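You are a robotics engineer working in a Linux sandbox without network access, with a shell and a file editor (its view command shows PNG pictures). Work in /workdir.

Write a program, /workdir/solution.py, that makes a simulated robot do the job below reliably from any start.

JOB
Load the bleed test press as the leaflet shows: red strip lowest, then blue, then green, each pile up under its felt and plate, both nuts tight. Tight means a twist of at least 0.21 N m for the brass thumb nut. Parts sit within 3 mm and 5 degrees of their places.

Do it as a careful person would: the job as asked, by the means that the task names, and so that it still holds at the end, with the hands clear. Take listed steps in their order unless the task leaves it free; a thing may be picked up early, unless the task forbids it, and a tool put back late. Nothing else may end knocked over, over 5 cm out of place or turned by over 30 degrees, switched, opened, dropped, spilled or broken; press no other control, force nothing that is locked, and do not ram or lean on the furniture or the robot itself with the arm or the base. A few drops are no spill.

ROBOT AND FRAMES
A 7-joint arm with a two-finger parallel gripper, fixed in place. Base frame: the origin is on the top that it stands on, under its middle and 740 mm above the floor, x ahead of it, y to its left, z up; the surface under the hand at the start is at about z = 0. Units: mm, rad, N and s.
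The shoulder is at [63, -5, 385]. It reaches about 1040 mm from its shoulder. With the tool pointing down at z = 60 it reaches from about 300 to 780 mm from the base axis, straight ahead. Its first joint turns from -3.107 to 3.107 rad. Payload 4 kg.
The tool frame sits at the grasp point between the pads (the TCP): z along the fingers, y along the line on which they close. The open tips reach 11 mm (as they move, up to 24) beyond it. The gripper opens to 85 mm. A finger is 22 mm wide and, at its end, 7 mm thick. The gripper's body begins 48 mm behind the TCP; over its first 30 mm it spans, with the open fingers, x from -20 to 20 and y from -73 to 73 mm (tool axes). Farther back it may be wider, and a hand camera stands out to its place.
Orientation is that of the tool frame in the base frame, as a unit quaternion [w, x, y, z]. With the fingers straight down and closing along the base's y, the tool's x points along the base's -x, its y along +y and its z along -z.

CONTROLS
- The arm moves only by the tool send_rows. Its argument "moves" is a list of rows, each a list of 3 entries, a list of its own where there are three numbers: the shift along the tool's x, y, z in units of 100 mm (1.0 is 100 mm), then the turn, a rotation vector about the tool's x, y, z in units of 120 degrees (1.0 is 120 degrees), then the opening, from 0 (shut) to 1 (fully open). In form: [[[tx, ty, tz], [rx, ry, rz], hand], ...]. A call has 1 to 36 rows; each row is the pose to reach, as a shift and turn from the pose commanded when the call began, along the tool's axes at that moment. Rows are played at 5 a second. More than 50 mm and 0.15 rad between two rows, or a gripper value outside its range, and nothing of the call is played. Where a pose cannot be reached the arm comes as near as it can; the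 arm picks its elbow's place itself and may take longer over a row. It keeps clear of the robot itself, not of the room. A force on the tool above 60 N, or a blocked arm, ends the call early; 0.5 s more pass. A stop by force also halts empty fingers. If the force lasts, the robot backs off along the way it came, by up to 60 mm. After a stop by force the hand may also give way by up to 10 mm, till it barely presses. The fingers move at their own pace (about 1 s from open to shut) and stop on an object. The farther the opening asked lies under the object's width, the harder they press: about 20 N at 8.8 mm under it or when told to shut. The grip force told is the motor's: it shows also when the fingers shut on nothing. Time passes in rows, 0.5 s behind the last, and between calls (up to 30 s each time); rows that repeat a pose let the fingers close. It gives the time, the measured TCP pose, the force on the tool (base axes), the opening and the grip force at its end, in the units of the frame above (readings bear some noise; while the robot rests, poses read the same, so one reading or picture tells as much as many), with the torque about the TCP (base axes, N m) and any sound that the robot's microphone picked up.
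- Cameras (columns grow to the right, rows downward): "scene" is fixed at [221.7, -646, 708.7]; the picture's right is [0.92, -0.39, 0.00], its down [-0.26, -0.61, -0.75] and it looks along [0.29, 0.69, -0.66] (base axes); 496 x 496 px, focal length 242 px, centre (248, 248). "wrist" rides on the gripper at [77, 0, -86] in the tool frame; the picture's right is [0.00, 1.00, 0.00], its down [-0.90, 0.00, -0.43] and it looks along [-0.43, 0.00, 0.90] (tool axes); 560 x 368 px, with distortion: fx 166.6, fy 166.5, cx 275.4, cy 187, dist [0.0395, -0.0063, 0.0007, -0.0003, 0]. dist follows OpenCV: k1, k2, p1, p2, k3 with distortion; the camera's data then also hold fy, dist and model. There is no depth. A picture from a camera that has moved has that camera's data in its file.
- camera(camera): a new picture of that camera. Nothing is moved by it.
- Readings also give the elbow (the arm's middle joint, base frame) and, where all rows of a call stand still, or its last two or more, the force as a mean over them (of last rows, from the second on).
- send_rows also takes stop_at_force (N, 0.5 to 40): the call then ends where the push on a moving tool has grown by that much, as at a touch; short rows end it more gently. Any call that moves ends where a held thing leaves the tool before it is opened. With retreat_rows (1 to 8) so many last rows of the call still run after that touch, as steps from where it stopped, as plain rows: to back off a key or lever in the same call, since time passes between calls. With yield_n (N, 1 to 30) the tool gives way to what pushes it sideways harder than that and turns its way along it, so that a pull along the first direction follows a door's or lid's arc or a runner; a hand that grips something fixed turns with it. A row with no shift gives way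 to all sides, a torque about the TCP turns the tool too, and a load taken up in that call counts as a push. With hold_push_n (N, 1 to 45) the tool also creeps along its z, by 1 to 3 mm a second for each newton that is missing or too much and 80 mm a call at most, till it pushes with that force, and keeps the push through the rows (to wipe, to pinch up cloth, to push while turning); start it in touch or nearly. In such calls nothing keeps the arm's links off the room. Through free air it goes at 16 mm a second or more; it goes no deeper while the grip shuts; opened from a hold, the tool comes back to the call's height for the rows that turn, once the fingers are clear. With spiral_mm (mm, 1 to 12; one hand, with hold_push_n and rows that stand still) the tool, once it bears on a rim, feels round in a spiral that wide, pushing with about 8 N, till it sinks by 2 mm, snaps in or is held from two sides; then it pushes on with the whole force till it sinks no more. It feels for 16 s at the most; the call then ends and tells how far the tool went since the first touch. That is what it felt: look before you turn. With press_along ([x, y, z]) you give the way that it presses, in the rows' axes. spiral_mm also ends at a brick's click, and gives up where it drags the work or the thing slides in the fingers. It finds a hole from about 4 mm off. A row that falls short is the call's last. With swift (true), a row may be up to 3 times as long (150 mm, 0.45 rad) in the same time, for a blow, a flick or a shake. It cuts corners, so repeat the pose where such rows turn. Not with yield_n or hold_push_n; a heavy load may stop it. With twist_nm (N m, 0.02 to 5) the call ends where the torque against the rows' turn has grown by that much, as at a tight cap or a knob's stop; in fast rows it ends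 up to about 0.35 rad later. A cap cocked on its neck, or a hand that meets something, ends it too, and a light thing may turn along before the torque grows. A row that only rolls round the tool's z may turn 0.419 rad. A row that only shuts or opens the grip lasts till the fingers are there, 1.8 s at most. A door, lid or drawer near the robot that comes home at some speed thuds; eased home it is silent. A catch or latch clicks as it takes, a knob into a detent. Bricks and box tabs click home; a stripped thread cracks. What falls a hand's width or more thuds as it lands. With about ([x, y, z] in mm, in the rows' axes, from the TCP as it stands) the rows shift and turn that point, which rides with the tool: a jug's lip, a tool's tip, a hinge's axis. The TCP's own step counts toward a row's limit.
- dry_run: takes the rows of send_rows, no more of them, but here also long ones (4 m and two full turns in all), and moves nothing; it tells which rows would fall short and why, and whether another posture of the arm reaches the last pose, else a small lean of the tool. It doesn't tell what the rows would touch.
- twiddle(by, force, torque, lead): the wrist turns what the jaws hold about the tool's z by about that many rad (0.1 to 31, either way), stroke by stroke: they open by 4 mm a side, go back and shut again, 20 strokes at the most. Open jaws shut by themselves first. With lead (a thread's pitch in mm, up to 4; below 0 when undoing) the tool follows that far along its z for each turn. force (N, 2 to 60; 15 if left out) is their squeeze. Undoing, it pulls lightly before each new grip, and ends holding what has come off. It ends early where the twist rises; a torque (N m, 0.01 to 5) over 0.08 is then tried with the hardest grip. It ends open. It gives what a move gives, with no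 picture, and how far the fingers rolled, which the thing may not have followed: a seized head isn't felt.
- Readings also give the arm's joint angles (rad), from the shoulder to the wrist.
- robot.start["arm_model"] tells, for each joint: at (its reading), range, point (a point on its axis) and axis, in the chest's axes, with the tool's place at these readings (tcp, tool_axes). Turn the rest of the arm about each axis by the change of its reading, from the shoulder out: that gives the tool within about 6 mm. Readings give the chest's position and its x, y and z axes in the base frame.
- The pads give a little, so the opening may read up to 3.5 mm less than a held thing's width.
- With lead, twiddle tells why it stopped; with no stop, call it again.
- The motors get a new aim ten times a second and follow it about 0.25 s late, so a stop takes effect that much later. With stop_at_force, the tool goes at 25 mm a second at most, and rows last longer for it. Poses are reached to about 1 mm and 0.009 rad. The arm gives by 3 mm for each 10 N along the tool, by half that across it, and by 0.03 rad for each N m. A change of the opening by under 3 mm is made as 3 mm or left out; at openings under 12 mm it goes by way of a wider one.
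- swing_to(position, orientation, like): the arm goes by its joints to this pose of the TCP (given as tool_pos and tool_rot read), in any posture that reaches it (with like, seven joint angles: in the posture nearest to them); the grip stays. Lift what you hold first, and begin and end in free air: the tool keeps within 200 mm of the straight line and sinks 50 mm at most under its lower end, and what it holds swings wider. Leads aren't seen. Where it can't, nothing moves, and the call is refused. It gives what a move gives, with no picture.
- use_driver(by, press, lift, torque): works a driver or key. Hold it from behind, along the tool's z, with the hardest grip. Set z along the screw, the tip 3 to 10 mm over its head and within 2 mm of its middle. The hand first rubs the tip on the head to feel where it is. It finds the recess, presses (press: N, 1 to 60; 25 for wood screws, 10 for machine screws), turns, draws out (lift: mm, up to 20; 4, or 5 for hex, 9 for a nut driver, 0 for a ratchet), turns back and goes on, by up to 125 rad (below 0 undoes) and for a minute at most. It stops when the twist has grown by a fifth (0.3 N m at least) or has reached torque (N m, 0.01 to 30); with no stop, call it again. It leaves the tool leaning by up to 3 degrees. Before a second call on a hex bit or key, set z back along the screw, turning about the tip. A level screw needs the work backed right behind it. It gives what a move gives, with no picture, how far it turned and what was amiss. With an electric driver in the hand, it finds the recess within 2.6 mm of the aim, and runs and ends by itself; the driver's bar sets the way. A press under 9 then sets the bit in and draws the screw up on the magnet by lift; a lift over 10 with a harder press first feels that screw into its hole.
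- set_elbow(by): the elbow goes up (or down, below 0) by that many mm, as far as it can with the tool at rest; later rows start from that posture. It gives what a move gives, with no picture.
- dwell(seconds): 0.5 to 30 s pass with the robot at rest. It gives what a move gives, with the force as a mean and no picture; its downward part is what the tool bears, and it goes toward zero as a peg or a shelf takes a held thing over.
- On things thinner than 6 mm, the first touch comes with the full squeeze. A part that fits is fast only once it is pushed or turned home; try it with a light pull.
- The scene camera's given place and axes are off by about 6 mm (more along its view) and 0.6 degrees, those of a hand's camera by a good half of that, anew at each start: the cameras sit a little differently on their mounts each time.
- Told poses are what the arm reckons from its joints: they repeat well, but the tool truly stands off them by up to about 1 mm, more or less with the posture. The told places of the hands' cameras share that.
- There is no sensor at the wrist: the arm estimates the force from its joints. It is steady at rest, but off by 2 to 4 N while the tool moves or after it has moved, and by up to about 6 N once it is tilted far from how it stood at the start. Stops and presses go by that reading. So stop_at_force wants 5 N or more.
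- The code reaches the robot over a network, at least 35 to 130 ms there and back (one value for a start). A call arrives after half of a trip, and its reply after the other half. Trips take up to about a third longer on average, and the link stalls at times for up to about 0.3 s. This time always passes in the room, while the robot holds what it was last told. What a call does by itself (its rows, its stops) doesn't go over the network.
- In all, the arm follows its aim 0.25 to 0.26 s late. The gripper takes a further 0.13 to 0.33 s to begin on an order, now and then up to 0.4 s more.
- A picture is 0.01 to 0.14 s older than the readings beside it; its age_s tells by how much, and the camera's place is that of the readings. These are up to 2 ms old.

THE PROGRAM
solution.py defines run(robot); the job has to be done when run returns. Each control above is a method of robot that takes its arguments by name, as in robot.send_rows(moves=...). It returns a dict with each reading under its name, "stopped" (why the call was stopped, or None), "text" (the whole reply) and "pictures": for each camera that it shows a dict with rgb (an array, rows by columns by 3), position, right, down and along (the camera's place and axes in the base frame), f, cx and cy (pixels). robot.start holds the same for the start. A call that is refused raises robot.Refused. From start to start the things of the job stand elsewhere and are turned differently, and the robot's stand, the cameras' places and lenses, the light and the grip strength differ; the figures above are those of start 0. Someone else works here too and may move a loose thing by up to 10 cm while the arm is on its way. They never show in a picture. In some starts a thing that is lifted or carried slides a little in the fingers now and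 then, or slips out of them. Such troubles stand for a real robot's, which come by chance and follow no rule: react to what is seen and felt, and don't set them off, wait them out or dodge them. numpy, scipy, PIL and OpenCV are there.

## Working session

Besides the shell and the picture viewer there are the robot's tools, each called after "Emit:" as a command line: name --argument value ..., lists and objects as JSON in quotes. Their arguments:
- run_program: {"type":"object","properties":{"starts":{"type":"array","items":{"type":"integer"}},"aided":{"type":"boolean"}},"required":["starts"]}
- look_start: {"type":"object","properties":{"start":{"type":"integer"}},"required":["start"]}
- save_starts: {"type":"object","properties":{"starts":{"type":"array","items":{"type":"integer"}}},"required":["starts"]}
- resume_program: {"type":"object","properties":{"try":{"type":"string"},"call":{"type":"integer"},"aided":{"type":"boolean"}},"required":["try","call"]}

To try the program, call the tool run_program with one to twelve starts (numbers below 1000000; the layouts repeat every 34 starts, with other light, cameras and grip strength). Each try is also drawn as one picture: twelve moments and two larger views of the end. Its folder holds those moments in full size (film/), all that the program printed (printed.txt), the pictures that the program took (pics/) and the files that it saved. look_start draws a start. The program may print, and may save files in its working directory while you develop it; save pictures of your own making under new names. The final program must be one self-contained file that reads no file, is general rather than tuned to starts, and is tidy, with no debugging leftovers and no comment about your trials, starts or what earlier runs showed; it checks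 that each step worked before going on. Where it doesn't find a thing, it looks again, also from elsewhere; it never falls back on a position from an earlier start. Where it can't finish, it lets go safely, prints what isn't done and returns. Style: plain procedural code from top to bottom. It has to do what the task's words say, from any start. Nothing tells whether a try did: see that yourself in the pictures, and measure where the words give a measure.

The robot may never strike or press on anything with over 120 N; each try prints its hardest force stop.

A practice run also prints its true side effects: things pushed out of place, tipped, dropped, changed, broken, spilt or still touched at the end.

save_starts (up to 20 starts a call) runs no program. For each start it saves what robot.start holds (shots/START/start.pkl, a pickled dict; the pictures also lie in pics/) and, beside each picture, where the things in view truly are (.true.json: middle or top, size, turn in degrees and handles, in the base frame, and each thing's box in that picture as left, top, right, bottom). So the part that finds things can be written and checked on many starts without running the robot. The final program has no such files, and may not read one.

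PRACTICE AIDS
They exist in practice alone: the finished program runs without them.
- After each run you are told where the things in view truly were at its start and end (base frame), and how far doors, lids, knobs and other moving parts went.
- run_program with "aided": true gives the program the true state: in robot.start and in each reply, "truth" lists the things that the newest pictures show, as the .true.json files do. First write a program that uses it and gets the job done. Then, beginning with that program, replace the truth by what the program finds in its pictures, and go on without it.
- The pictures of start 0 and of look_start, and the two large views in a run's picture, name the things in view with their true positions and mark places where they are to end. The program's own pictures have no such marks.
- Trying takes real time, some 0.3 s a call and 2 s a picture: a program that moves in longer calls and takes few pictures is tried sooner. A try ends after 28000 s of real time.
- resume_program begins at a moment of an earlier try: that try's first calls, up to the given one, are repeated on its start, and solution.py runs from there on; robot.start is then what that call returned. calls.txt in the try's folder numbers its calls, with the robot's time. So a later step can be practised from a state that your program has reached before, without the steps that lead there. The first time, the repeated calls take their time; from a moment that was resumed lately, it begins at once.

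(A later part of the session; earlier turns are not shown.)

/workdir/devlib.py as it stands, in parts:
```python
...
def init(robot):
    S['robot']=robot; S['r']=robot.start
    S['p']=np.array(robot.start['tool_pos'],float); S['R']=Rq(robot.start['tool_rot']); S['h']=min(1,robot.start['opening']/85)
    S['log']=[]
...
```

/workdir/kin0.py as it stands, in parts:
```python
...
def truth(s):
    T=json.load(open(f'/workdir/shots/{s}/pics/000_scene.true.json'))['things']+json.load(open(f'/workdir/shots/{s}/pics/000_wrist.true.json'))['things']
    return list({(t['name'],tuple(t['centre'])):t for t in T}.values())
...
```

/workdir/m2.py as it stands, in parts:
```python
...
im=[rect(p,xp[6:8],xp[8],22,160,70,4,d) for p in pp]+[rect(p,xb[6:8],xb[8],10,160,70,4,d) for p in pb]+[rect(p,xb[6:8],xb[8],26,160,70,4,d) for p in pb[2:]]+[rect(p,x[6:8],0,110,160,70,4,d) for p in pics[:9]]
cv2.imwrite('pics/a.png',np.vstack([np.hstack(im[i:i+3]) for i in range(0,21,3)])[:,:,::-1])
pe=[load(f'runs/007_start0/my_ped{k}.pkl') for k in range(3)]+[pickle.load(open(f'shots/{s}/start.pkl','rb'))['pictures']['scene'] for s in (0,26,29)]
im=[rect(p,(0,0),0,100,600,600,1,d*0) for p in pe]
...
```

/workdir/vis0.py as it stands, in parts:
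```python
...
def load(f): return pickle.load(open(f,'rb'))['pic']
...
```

Emit:
resume_program --try "013_start0" --call 385 --aided true

```text
start 0: the program ran to its end; ended at 815 s after 59 calls; force stops 0; side effects: none; picture: runs/014_start0/film.png
truly, at the start (base frame, mm): red carpet strip middle [624.0, 146.0, 23.0], turned -11.0 degrees; white felt pad middle [731.0, 46.0, 19.0], turned -11.0 degrees; clear press plate middle [220.0, 160.0, 20.0], turned 21.0 degrees; blue carpet strip middle [639.0, 223.0, 23.0], turned -11.0 degrees; white felt pad middle [746.0, 123.0, 19.0], turned -11.0 degrees; clear press plate middle [188.0, 244.0, 20.0], turned 21.0 degrees; green carpet strip middle [610.0, 70.0, 23.0], turned -11.0 degrees; white felt pad middle [761.0, 200.0, 19.0], turned -11.0 degrees; clear press plate middle [156.0, 328.0, 20.0], turned 21.0 degrees; blue pressure bar middle [398.0, 330.0, 13.0], turned -9.0 degrees; brass thumb nut middle [350.0, 113.0, 8.0], turned 126.0 degrees; brass thumb nut middle [351.0, -50.0, 8.0], turned 64.0 degrees; leaflet middle [473.0, 505.0, 133.0], turned 3.0 degrees; bleed test press middle [430.0, 200.0, 55.0], turned 0.0 degrees; plate board middle [188.0, 244.0, 9.0], turned 21.0 degrees; specimen board middle [685.0, 135.0, 9.0], turned -11.0 degrees
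truly, at the end (base frame, mm): red carpet strip middle [430.0, 198.0, 23.0], turned 1.0 degrees; white felt pad middle [430.0, 198.0, 31.0], turned 0.0 degrees; clear press plate middle [430.0, 199.0, 75.0], turned 0.0 degrees; blue carpet strip middle [430.0, 200.0, 43.0], turned 1.0 degrees; clear press plate middle [430.0, 198.0, 55.0], turned 1.0 degrees; green carpet strip middle [430.0, 198.0, 63.0], turned 2.0 degrees; white felt pad middle [428.0, 198.0, 71.0], turned 1.0 degrees; clear press plate middle [430.0, 199.0, 35.0], turned 1.0 degrees; blue pressure bar middle [429.0, 198.0, 91.0], turned 0.0 degrees; brass thumb nut middle [488.0, 199.0, 96.0], turned 76.0 degrees; brass thumb nut middle [372.0, 198.0, 96.0], turned 7.0 degrees; bleed test press middle [430.0, 198.0, 55.0], turned 1.0 degrees; plate board middle [188.0, 244.0, 9.0], turned 21.0 degrees; leaflet middle [473.0, 505.0, 133.0], turned 3.0 degrees; specimen board middle [685.0, 135.0, 9.0], turned -11.0 degrees
 3: the torque grew by the amount asked; the commanded pose is now the measured one
tw0.25 t 710.9 pos [487.1, 199.3, 120.0] yaw 90 T [0.0, 0.0, -0.01] F [0.2, 1.0, -0.9] op 27.3 20.0 stopped in row 3: the torque grew by the amount asked; the commanded pose is now the measured one None None
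[([487.0, 200.0, 96.0], 78.0, 0), ([371.0, 198.0, 96.0], 8.0, 0)]
grip t 716.0 pos [487.1, 199.4, 120.0] yaw 91 T [0.05, 0.13, 0.01] F [0.8, 0.5, -0.6] op 27.3 19.7 None None None
STOP stopped in row 3: the torque grew by the amount asked; the commanded pose is now the measured one
tw0.3 t 717.1 pos [487.1, 199.5, 119.9] yaw 89 T [-0.04, 0.03, 0.02] F [0.1, 1.4, 0.0] op 27.3 19.9 stopped in row 3: the torque grew by the amount asked; the commanded pose is now the measured one None None
[([487.0, 200.0, 96.0], 78.0, 0), ([371.0, 198.0, 96.0], 8.0, 0)]
twiddle t 738.6 pos [487.3, 199.9, 120.0] yaw -80 T [0.04, 0.01, 0.02] F [-0.4, 0.6, 0.3] op 42.1 0.1 None 3.002 3
[([487.0, 200.0, 96.0], 78.0, 0), ([372.0, 198.0, 96.0], 8.0, 0)] [([429.0, 198.0, 91.0], 0.0, 0)]
twiddle t 758.7 pos [487.3, 199.7, 119.9] yaw 58 T [0.0, 0.06, -0.01] F [0.4, -0.4, -0.4] op 42.1 0.0 the twist at the wrist rose to the torque asked for 0.506 2
[([487.0, 200.0, 96.0], 78.0, 0), ([372.0, 198.0, 96.0], 8.0, 0)] [([429.0, 198.0, 91.0], 0.0, 0)]
twiddle t 773.5 pos [487.2, 198.4, 120.3] yaw -80 T [-0.21, 0.07, 0.03] F [0.5, 1.5, 0.0] op 41.3 0.0 None 3.002 2
[([488.0, 199.0, 96.0], 76.0, 0), ([372.0, 198.0, 96.0], 8.0, 0)] [([429.0, 198.0, 91.0], 0.0, 0)]
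twiddle t 796.1 pos [371.3, 197.1, 120.2] yaw 79 T [-0.14, -0.2, 0.06] F [-1.1, 1.3, 0.1] op 41.7 0.1 the twist at the wrist rose to the torque asked for 0.192 2
[([488.0, 199.0, 96.0], 76.0, 0), ([372.0, 198.0, 96.0], 8.0, 0)] [([429.0, 198.0, 91.0], 0.0, 0)]
twiddle t 811.0 pos [371.4, 198.5, 120.3] yaw -80 T [0.06, -0.16, -0.05] F [-0.4, 0.2, -0.5] op 42.5 0.1 None 3.002 2
[([488.0, 199.0, 96.0], 76.0, 0), ([372.0, 198.0, 96.0], 7.0, 0)] [([429.0, 198.0, 91.0], 0.0, 0)]
[([430.0, 198.0, 23.0], 1.0, 0), ([430.0, 198.0, 31.0], 0.0, 0), ([430.0, 199.0, 75.0], 0.0, 0), ([430.0, 200.0, 43.0], 1.0, 0), ([430.0, 198.0, 55.0], 1.0, 0), ([430.0, 198.0, 63.0], 2.0, 0), ([428.0, 198.0, 71.0], 1.0, 0), ([430.0, 199.0, 35.0], 1.0, 0), ([429.0, 198.0, 91.0], 0.0, 0), ([488.0, 199.0, 96.0], 76.0, 0), ([372.0, 198.0, 96.0], 7.0, 0), ([430.0, 198.0, 55.0], 1.0, 0), ([188.0, 244.0, 9.0], 21.0, 0), ([473.0, 505.0, 133.0], 3.0, 0), ([685.0, 135.0, 9.0], -11.0, 0)]
```

```bash
cd /workdir; cat runs/014_start0/printed.txt | cut -c1-500
```

```text
grip t 697.7 pos [487.1, 200.1, 120.1] yaw 91 T [-0.13, -0.28, 0.02] F [0.7, 0.4, 1.5] op 27.3 19.9 None None None
STOP stopped in row 2: the torque grew by the amount asked; the commanded pose is now the measured one
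tw0.15 t 698.7 pos [487.1, 200.2, 120.1] yaw 91 T [0.08, -0.14, -0.03] F [0.3, 0.3, 0.2] op 27.3 19.4 stopped in row 2: the torque grew by the amount asked; the commanded pose is now the measured one None None
[([487.0, 200.0, 96.0], 79.0, 0), ([371.0, 198.0, 96.0], 8.0, 0)]
grip t 703.8 pos [487.2, 199.3, 120.1] yaw 92 T [-0.01, -0.12, 0.07] F [1.4, 1.0, -1.3] op 27.3 19.8 None None None
STOP stopped in row 2: the torque grew by the amount asked; the commanded pose is now the measured one
tw0.21 t 704.7 pos [487.1, 199.4, 120.1] yaw 91 T [-0.06, -0.06, 0.05] F [0.5, 0.5, -0.7] op 27.3 19.1 stopped in row 2: the torque grew by the amount asked; the commanded pose is now the measured one None None
[([487.0, 200.0, 96.0], 79.0, 0), ([371.0, 198.0, 96.0], 8.0, 0)]
grip t 709.8 pos [487.2, 199.3, 120.0] yaw 92 T [0.02, -0.12, 0.1] F [-1.4, -0.1, 0.1] op 27.3 19.1 None None None
STOP stopped in row 3: the torque grew by the amount asked; the commanded pose is now the measured one
tw0.25 t 710.9 pos [487.1, 199.3, 120.0] yaw 90 T [0.0, 0.0, -0.01] F [0.2, 1.0, -0.9] op 27.3 20.0 stopped in row 3: the torque grew by the amount asked; the commanded pose is now the measured one None None
[([487.0, 200.0, 96.0], 78.0, 0), ([371.0, 198.0, 96.0], 8.0, 0)]
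grip t 716.0 pos [487.1, 199.4, 120.0] yaw 91 T [0.05, 0.13, 0.01] F [0.8, 0.5, -0.6] op 27.3 19.7 None None None
STOP stopped in row 3: the torque grew by the amount asked; the commanded pose is now the measured one
tw0.3 t 717.1 pos [487.1, 199.5, 119.9] yaw 89 T [-0.04, 0.03, 0.02] F [0.1, 1.4, 0.0] op 27.3 19.9 stopped in row 3: the torque grew by the amount asked; the commanded pose is now the measured one None None
[([487.0, 200.0, 96.0], 78.0, 0), ([371.0, 198.0, 96.0], 8.0, 0)]
twiddle t 738.6 pos [487.3, 199.9, 120.0] yaw -80 T [0.04, 0.01, 0.02] F [-0.4, 0.6, 0.3] op 42.1 0.1 None 3.002 3
[([487.0, 200.0, 96.0], 78.0, 0), ([372.0, 198.0, 96.0], 8.0, 0)] [([429.0, 198.0, 91.0], 0.0, 0)]
twiddle t 758.7 pos [487.3, 199.7, 119.9] yaw 58 T [0.0, 0.06, -0.01] F [0.4, -0.4, -0.4] op 42.1 0.0 the twist at the wrist rose to the torque asked for 0.506 2
[([487.0, 200.0, 96.0], 78.0, 0), ([372.0, 198.0, 96.0], 8.0, 0)] [([429.0, 198.0, 91.0], 0.0, 0)]
twiddle t 773.5 pos [487.2, 198.4, 120.3] yaw -80 T [-0.21, 0.07, 0.03] F [0.5, 1.5, 0.0] op 41.3 0.0 None 3.002 2
[([488.0, 199.0, 96.0], 76.0, 0), ([372.0, 198.0, 96.0], 8.0, 0)] [([429.0, 198.0, 91.0], 0.0, 0)]
twiddle t 796.1 pos [371.3, 197.1, 120.2] yaw 79 T [-0.14, -0.2, 0.06] F [-1.1, 1.3, 0.1] op 41.7 0.1 the twist at the wrist rose to the torque asked for 0.192 2
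[([488.0, 199.0, 96.0], 76.0, 0), ([372.0, 198.0, 96.0], 8.0, 0)] [([429.0, 198.0, 91.0], 0.0, 0)]
twiddle t 811.0 pos [371.4, 198.5, 120.3] yaw -80 T [0.06, -0.16, -0.05] F [-0.4, 0.2, -0.5] op 42.5 0.1 None 3.002 2
[([488.0, 199.0, 96.0], 76.0, 0), ([372.0, 198.0, 96.0], 7.0, 0)] [([429.0, 198.0, 91.0], 0.0, 0)]
[([430.0, 198.0, 23.0], 1.0, 0), ([430.0, 198.0, 31.0], 0.0, 0), ([430.0, 199.0, 75.0], 0.0, 0), ([430.0, 200.0, 43.0], 1.0, 0), ([430.0, 198.0, 55.0], 1.0, 0), ([430.0, 198.0, 63.0], 2.0, 0), ([428.0, 198.0, 71.0], 1.0, 0), ([430.0, 199.0, 35.0], 1.0, 0), ([429.0, 198.0, 91.0], 0.0, 0), ([488.0, 199.0, 96.0], 76.0, 0), ([372.0, 198.0, 96.0], 7.0, 0), ([430.0, 198.0, 55.0], 1.0, 0), ([188.0, 244.0, 9.0], 21.0, 0), ([473.0, 505.0, 133.0], 3.0, 0), ([685.0, 135.0, 9.0], -11.0, 0)]
```

```bash
cd /workdir; cat > lay.py <<'EOF'
from kin0 import *
import cv2
ims=[]
for s in range(34):
    T=truth(s); st=pickle.load(open(f'shots/{s}/start.pkl','rb'))
    im=np.full((300,330,3),255,np.uint8); sc=0.3
    L=[t for t in T if t['name']=='leaflet'][0]
    pr=[t for t in T if t['name']=='bleed test press']
    a=np.radians(round(L['yaw']/45)*45 if not pr else pr[0]['yaw'])
    c0=np.array(pr[0]['centre'][:2]) if pr else np.mean([t['centre'][:2] for t in T if 'board' in t['name']],0)
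    R=np.array([[np.cos(a),-np.sin(a)],[np.sin(a),np.cos(a)]])
    f=lambda p:(((np.array(p)[...,:2]-c0)@R)*[sc,-sc]+[165,160]).astype(np.int32)
    def box(c,yaw,l,w,col):
        y=np.radians(yaw); u=np.array([np.cos(y),np.sin(y)]); v=np.array([-u[1],u[0]])
        cv2.polylines(im,[f([np.array(c[:2])+u*l/2*i+v*w/2*j for i,j in((1,1),(1,-1),(-1,-1),(-1,1))])],True,col,1)
    for t in T:
        n=t['name']
        for k,l,w,col in (('leaflet',420,193,(0,0,0)),('bleed test press',160,85,(0,0,255)),('strip',90,40,(0,160,0)),('felt',90,40,(128,128,128)),('clear',140,56,(200,200,0)),('pressure',144,44,(255,0,0)),('nut',28,28,(0,140,255))):
            if k in n: box(t['centre'],t['yaw'],l,w,col)
    box((20,46),0,205,347,(255,0,255)); cv2.circle(im,tuple(f([60,0]).tolist()),14,(255,0,255),1)
    p=st['tool_pos']; Rt=Ro.from_quat(np.roll(st['tool_rot'],-1)).as_matrix()
    cv2.arrowedLine(im,tuple(f(p).tolist()),tuple(f(p+Rt[:,0]*77).tolist()),(0,0,0),2)
    cv2.putText(im,str(s),(3,14),0,0.5,(0,0,0)); im[0]=0;im[:,0]=0; ims.append(im)
    print(s,'tcp',((np.array(p[:2])-c0)@R).round(),p[2],'leaf',((np.array(L['centre'][:2])-c0)@R).round(),round((L['yaw']-np.degrees(a)+180)%360-180),'z',sorted({t['centre'][2] for t in T if any(k in t['name'] for k in('felt','clear','nut','carpet'))}))
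ims+=[ims[0]*0]*2
cv2.imwrite('pics/a.png',np.vstack([np.hstack(ims[i:i+6]) for i in range(0,36,6)]))
EOF
python3 lay.py
```

```text
0 tcp [27. 93.] 352.6 leaf [ 43. 305.] 3 z [8.0, 19.0, 20.0, 23.0]
1 tcp [-218.  275.] 273.4 leaf [ 31. 298.] -3 z [8.0, 19.0, 20.0, 23.0]
2 tcp [ -6. 180.] 348.8 leaf [166. 310.] 5 z [8.0, 19.0, 20.0, 23.0]
3 tcp [-141.  183.] 289.2 leaf [ 13. 305.] -1 z [8.0, 19.0, 20.0, 23.0]Traceback (most recent call last):
  File "/workdir/lay.py", line 7, in <module>
    L=[t for t in T if t['name']=='leaflet'][0]
      ~~~~~~~~~~~~~~~~~~~~~~~~~~~~~~~~~~~~~~^^^
IndexError: list index out of range
```

View /workdir/pics/a.png

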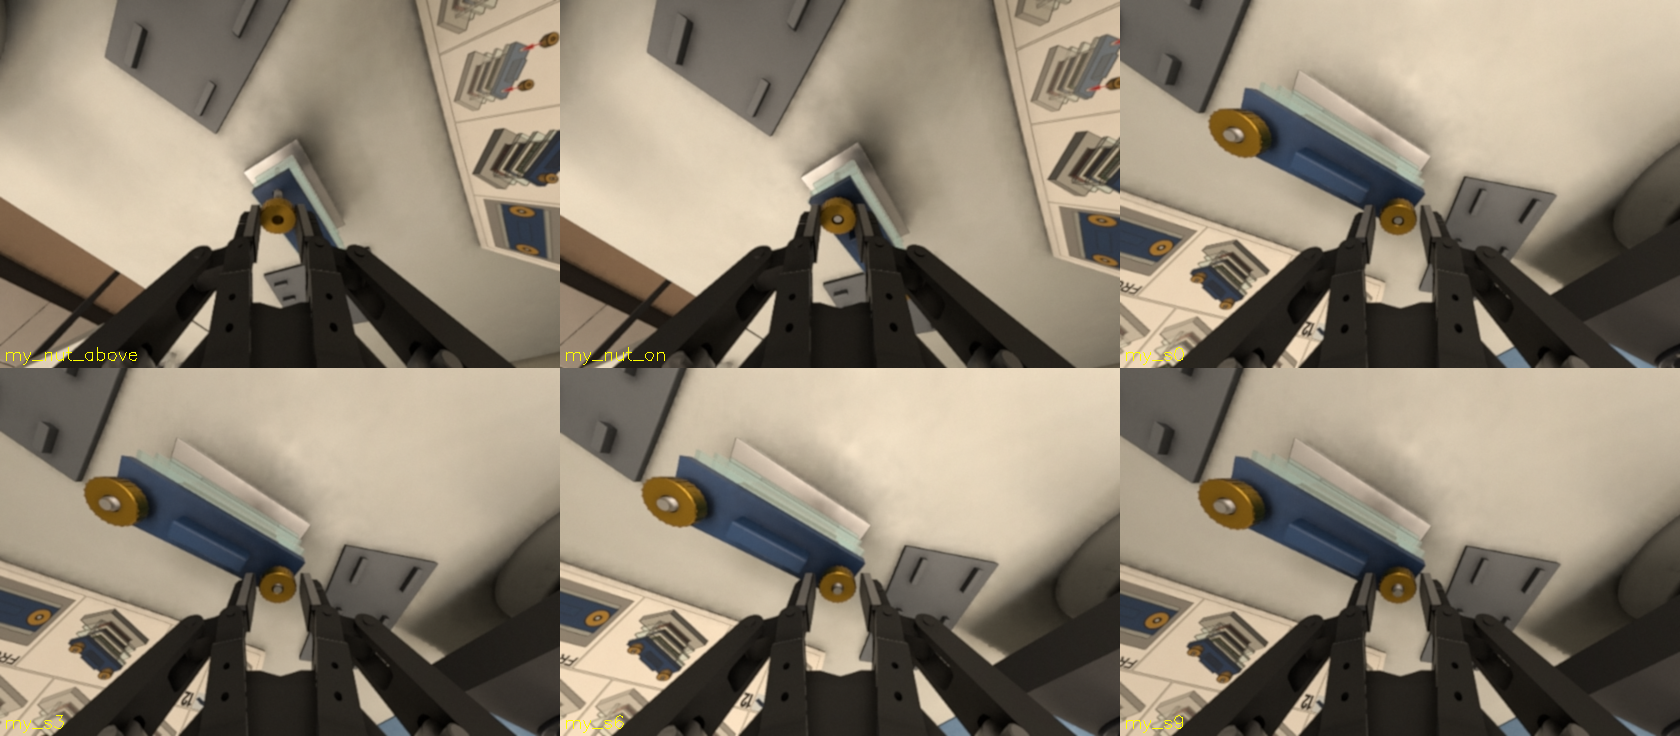

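```bash
cd /workdir; sed -i "s/L=\[t for t in T if t\['name'\]=='leaflet'\]\[0\]/L=([t for t in T if t['name']=='leaflet']+[dict(yaw=0,centre=[0,0,0])])[0]/" lay.py; python3 lay.py
```

```text
0 tcp [27. 93.] 352.6 leaf [ 43. 305.] 3 z [8.0, 19.0, 20.0, 23.0]
1 tcp [-218.  275.] 273.4 leaf [ 31. 298.] -3 z [8.0, 19.0, 20.0, 23.0]
2 tcp [ -6. 180.] 348.8 leaf [166. 310.] 5 z [8.0, 19.0, 20.0, 23.0]
3 tcp [-141.  183.] 289.2 leaf [ 13. 305.] -1 z [8.0, 19.0, 20.0, 23.0]
4 tcp [ -45. -185.] 305.0 leaf [-430.  200.] -90 z [8.0, 19.0, 20.0, 23.0]
5 tcp [109. 134.] 318.7 leaf [ 62. 319.] 0 z [8.0, 19.0, 20.0, 23.0]
6 tcp [-20. 214.] 325.5 leaf [ 34. 299.] -6 z [8.0, 19.0, 20.0, 23.0]
7 tcp [  66. -174.] 325.8 leaf [-430. -200.] 0 z [8.0, 19.0, 20.0, 23.0]
8 tcp [ 248. -121.] 345.3 leaf [520. 250.] -180 z [8.0, 19.0, 20.0, 23.0]
9 tcp [-143.  175.] 340.8 leaf [ 59. 275.] -1 z [8.0, 19.0, 20.0, 23.0]
10 tcp [ 159. -125.] 304.2 leaf [-380. -200.] 0 z [8.0, 19.0, 20.0, 23.0]
11 tcp [53. -1.] 352.8 leaf [ 10. 300.] -5 z [8.0, 19.0, 20.0, 23.0]
12 tcp [ -22. -208.] 317.1 leaf [ 520. -250.] -135 z [8.0, 19.0, 20.0, 23.0]
13 tcp [ -18. -170.] 348.0 leaf [ 520. -250.] 135 z [8.0, 19.0, 20.0, 23.0]
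14 tcp [-145.  239.] 273.2 leaf [-76. 258.] 0 z [8.0, 19.0, 20.0, 23.0]
15 tcp [nan nan] 289.7 leaf [nan nan] 0 z [8.0, 19.0, 20.0, 23.0]
16 tcp [109.  92.] 244.8 leaf [-105.  282.] -8 z [8.0, 19.0, 20.0, 23.0]
17 tcp [-198.  286.] 262.0 leaf [-21. 251.] 4 z [8.0, 19.0, 20.0, 23.0]
18 tcp [nan nan] 352.6 leaf [nan nan] -1 z [8.0, 19.0, 20.0, 23.0]
19 tcp [-188.  195.] 254.4 leaf [ 12. 319.] 0 z [8.0, 19.0, 20.0, 23.0]
20 tcp [nan nan] 319.0 leaf [nan nan] 0 z [8.0, 19.0, 20.0, 23.0]
21 tcp [-28. 142.] 302.3 leaf [-103.  286.] 0 z [8.0, 19.0, 20.0, 23.0]
22 tcp [-204.  153.] 307.7 leaf [ 12. 291.] 2 z [8.0, 19.0, 20.0, 23.0]
23 tcp [-80. 216.] 306.8 leaf [-17. 285.] -4 z [8.0, 19.0, 20.0, 23.0]
24 tcp [-128. -178.] 346.7 leaf [-430.  199.] -45 z [8.0, 19.0, 20.0, 23.0]
25 tcp [-54. 270.] 309.2 leaf [187. 342.] 1 z [8.0, 19.0, 20.0, 23.0]
26 tcp [ 150. -171.] 248.2 leaf [-430. -200.] 0 z [8.0, 19.0, 20.0, 23.0]
27 tcp [-104.   83.] 282.2 leaf [ 56. 299.] 3 z [8.0, 19.0, 20.0, 23.0]
28 tcp [-6. 26.] 338.1 leaf [ 41. 284.] 1 z [8.0, 19.0, 20.0, 23.0]
29 tcp [  55. -151.] 348.0 leaf [-430. -200.] 0 z [8.0, 19.0, 20.0, 23.0]
30 tcp [ 88. -87.] 310.7 leaf [-430. -250.] 0 z [8.0, 19.0, 20.0, 23.0]
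31 tcp [106.  12.] 245.4 leaf [ 77. 296.] -1 z [8.0, 19.0, 20.0, 23.0]
32 tcp [-85.  57.] 334.0 leaf [-48. 290.] -1 z [8.0, 19.0, 20.0, 23.0]
33 tcp [-26. 113.] 292.5 leaf [ 29. 298.] 3 z [8.0, 19.0, 20.0, 23.0]
numpy/_core/fromnumeric.py:3860: RuntimeWarning: Mean of empty slice.
  return _methods._mean(a, axis=axis, dtype=dtype,
numpy/_core/_methods.py:144: RuntimeWarning: invalid value encountered in scalar divide
  ret = ret.dtype.type(ret / rcount)
/workdir/lay.py:12: RuntimeWarning: invalid value encountered in cast
  f=lambda p:(((np.array(p)[...,:2]-c0)@R)*[sc,-sc]+[165,160]).astype(np.int32)
```

View /workdir/pics/a.png

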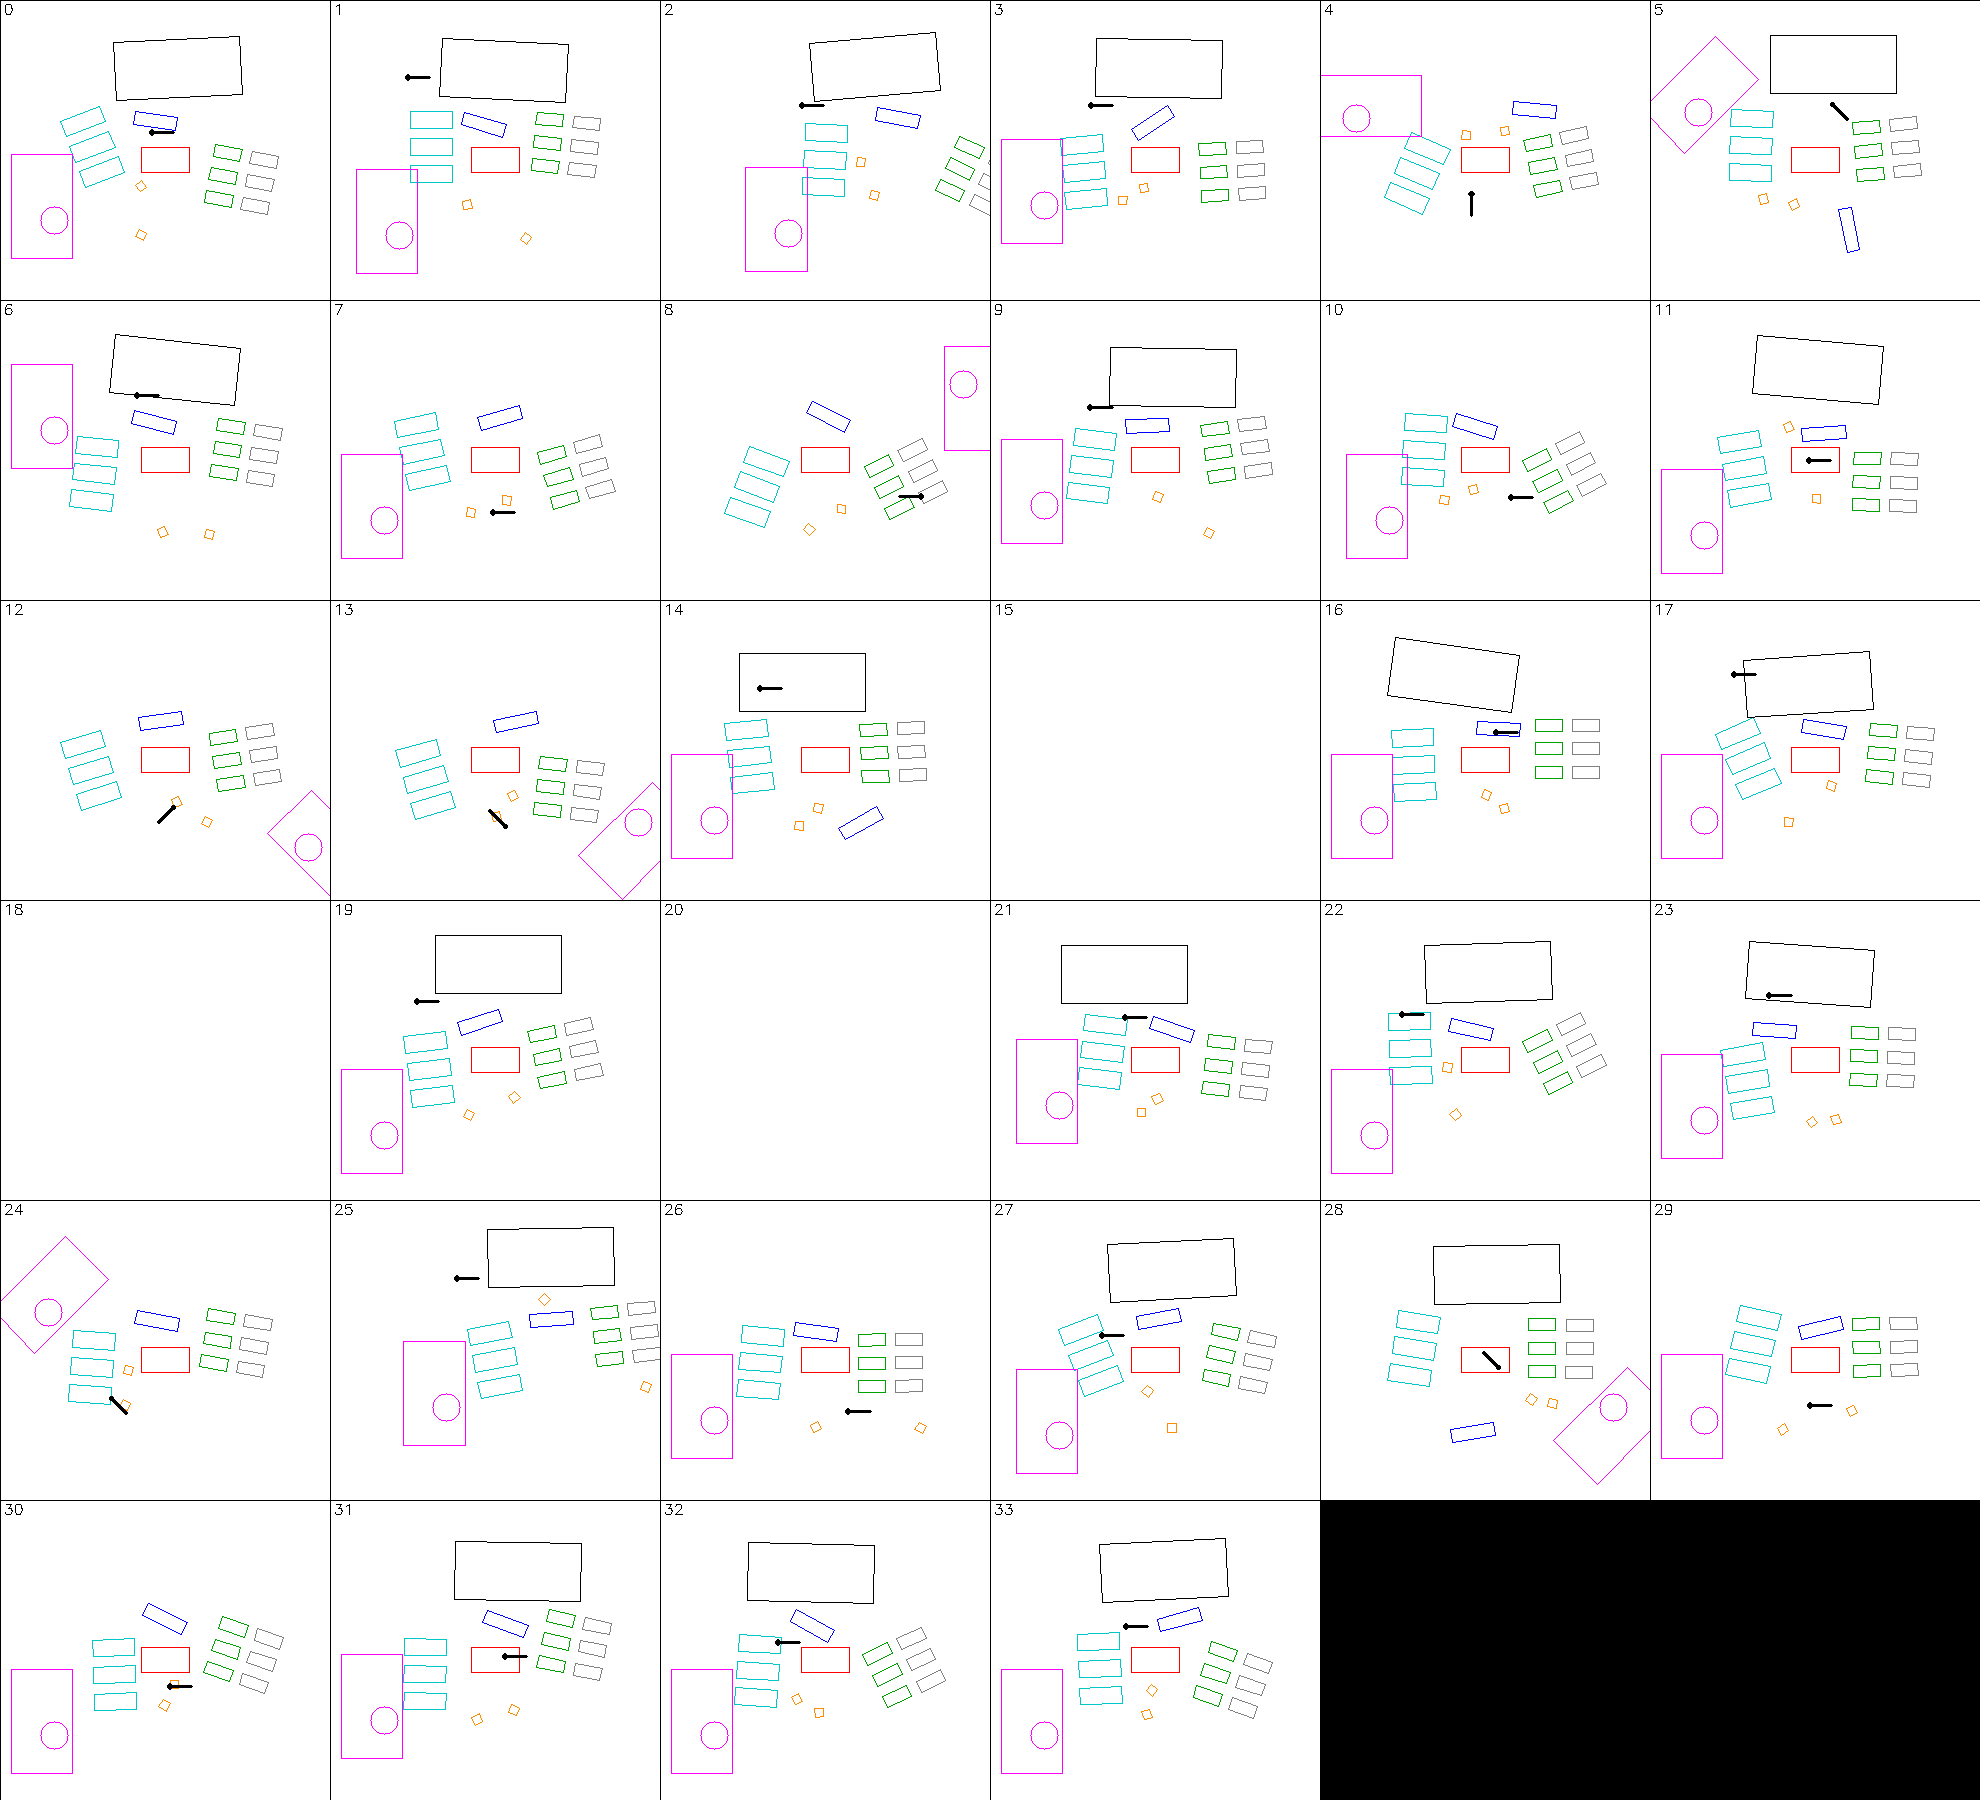

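```bash
cd /workdir; python3 - <<'EOF'
import pickle,cv2,numpy as np
ims=[]
for s in (4,7,8,12,13,24,15,18,20,25,28,5):
    P=pickle.load(open(f'shots/{s}/start.pkl','rb'))['pictures']
    im=P['scene']['rgb'][:,:,::-1].copy(); cv2.putText(im,str(s),(5,25),0,0.9,(0,255,255),2); ims.append(im)
cv2.imwrite('pics/a.png',np.vstack([np.hstack(ims[i:i+4]) for i in range(0,12,4)]))
EOF
```

```text
(no output)
```

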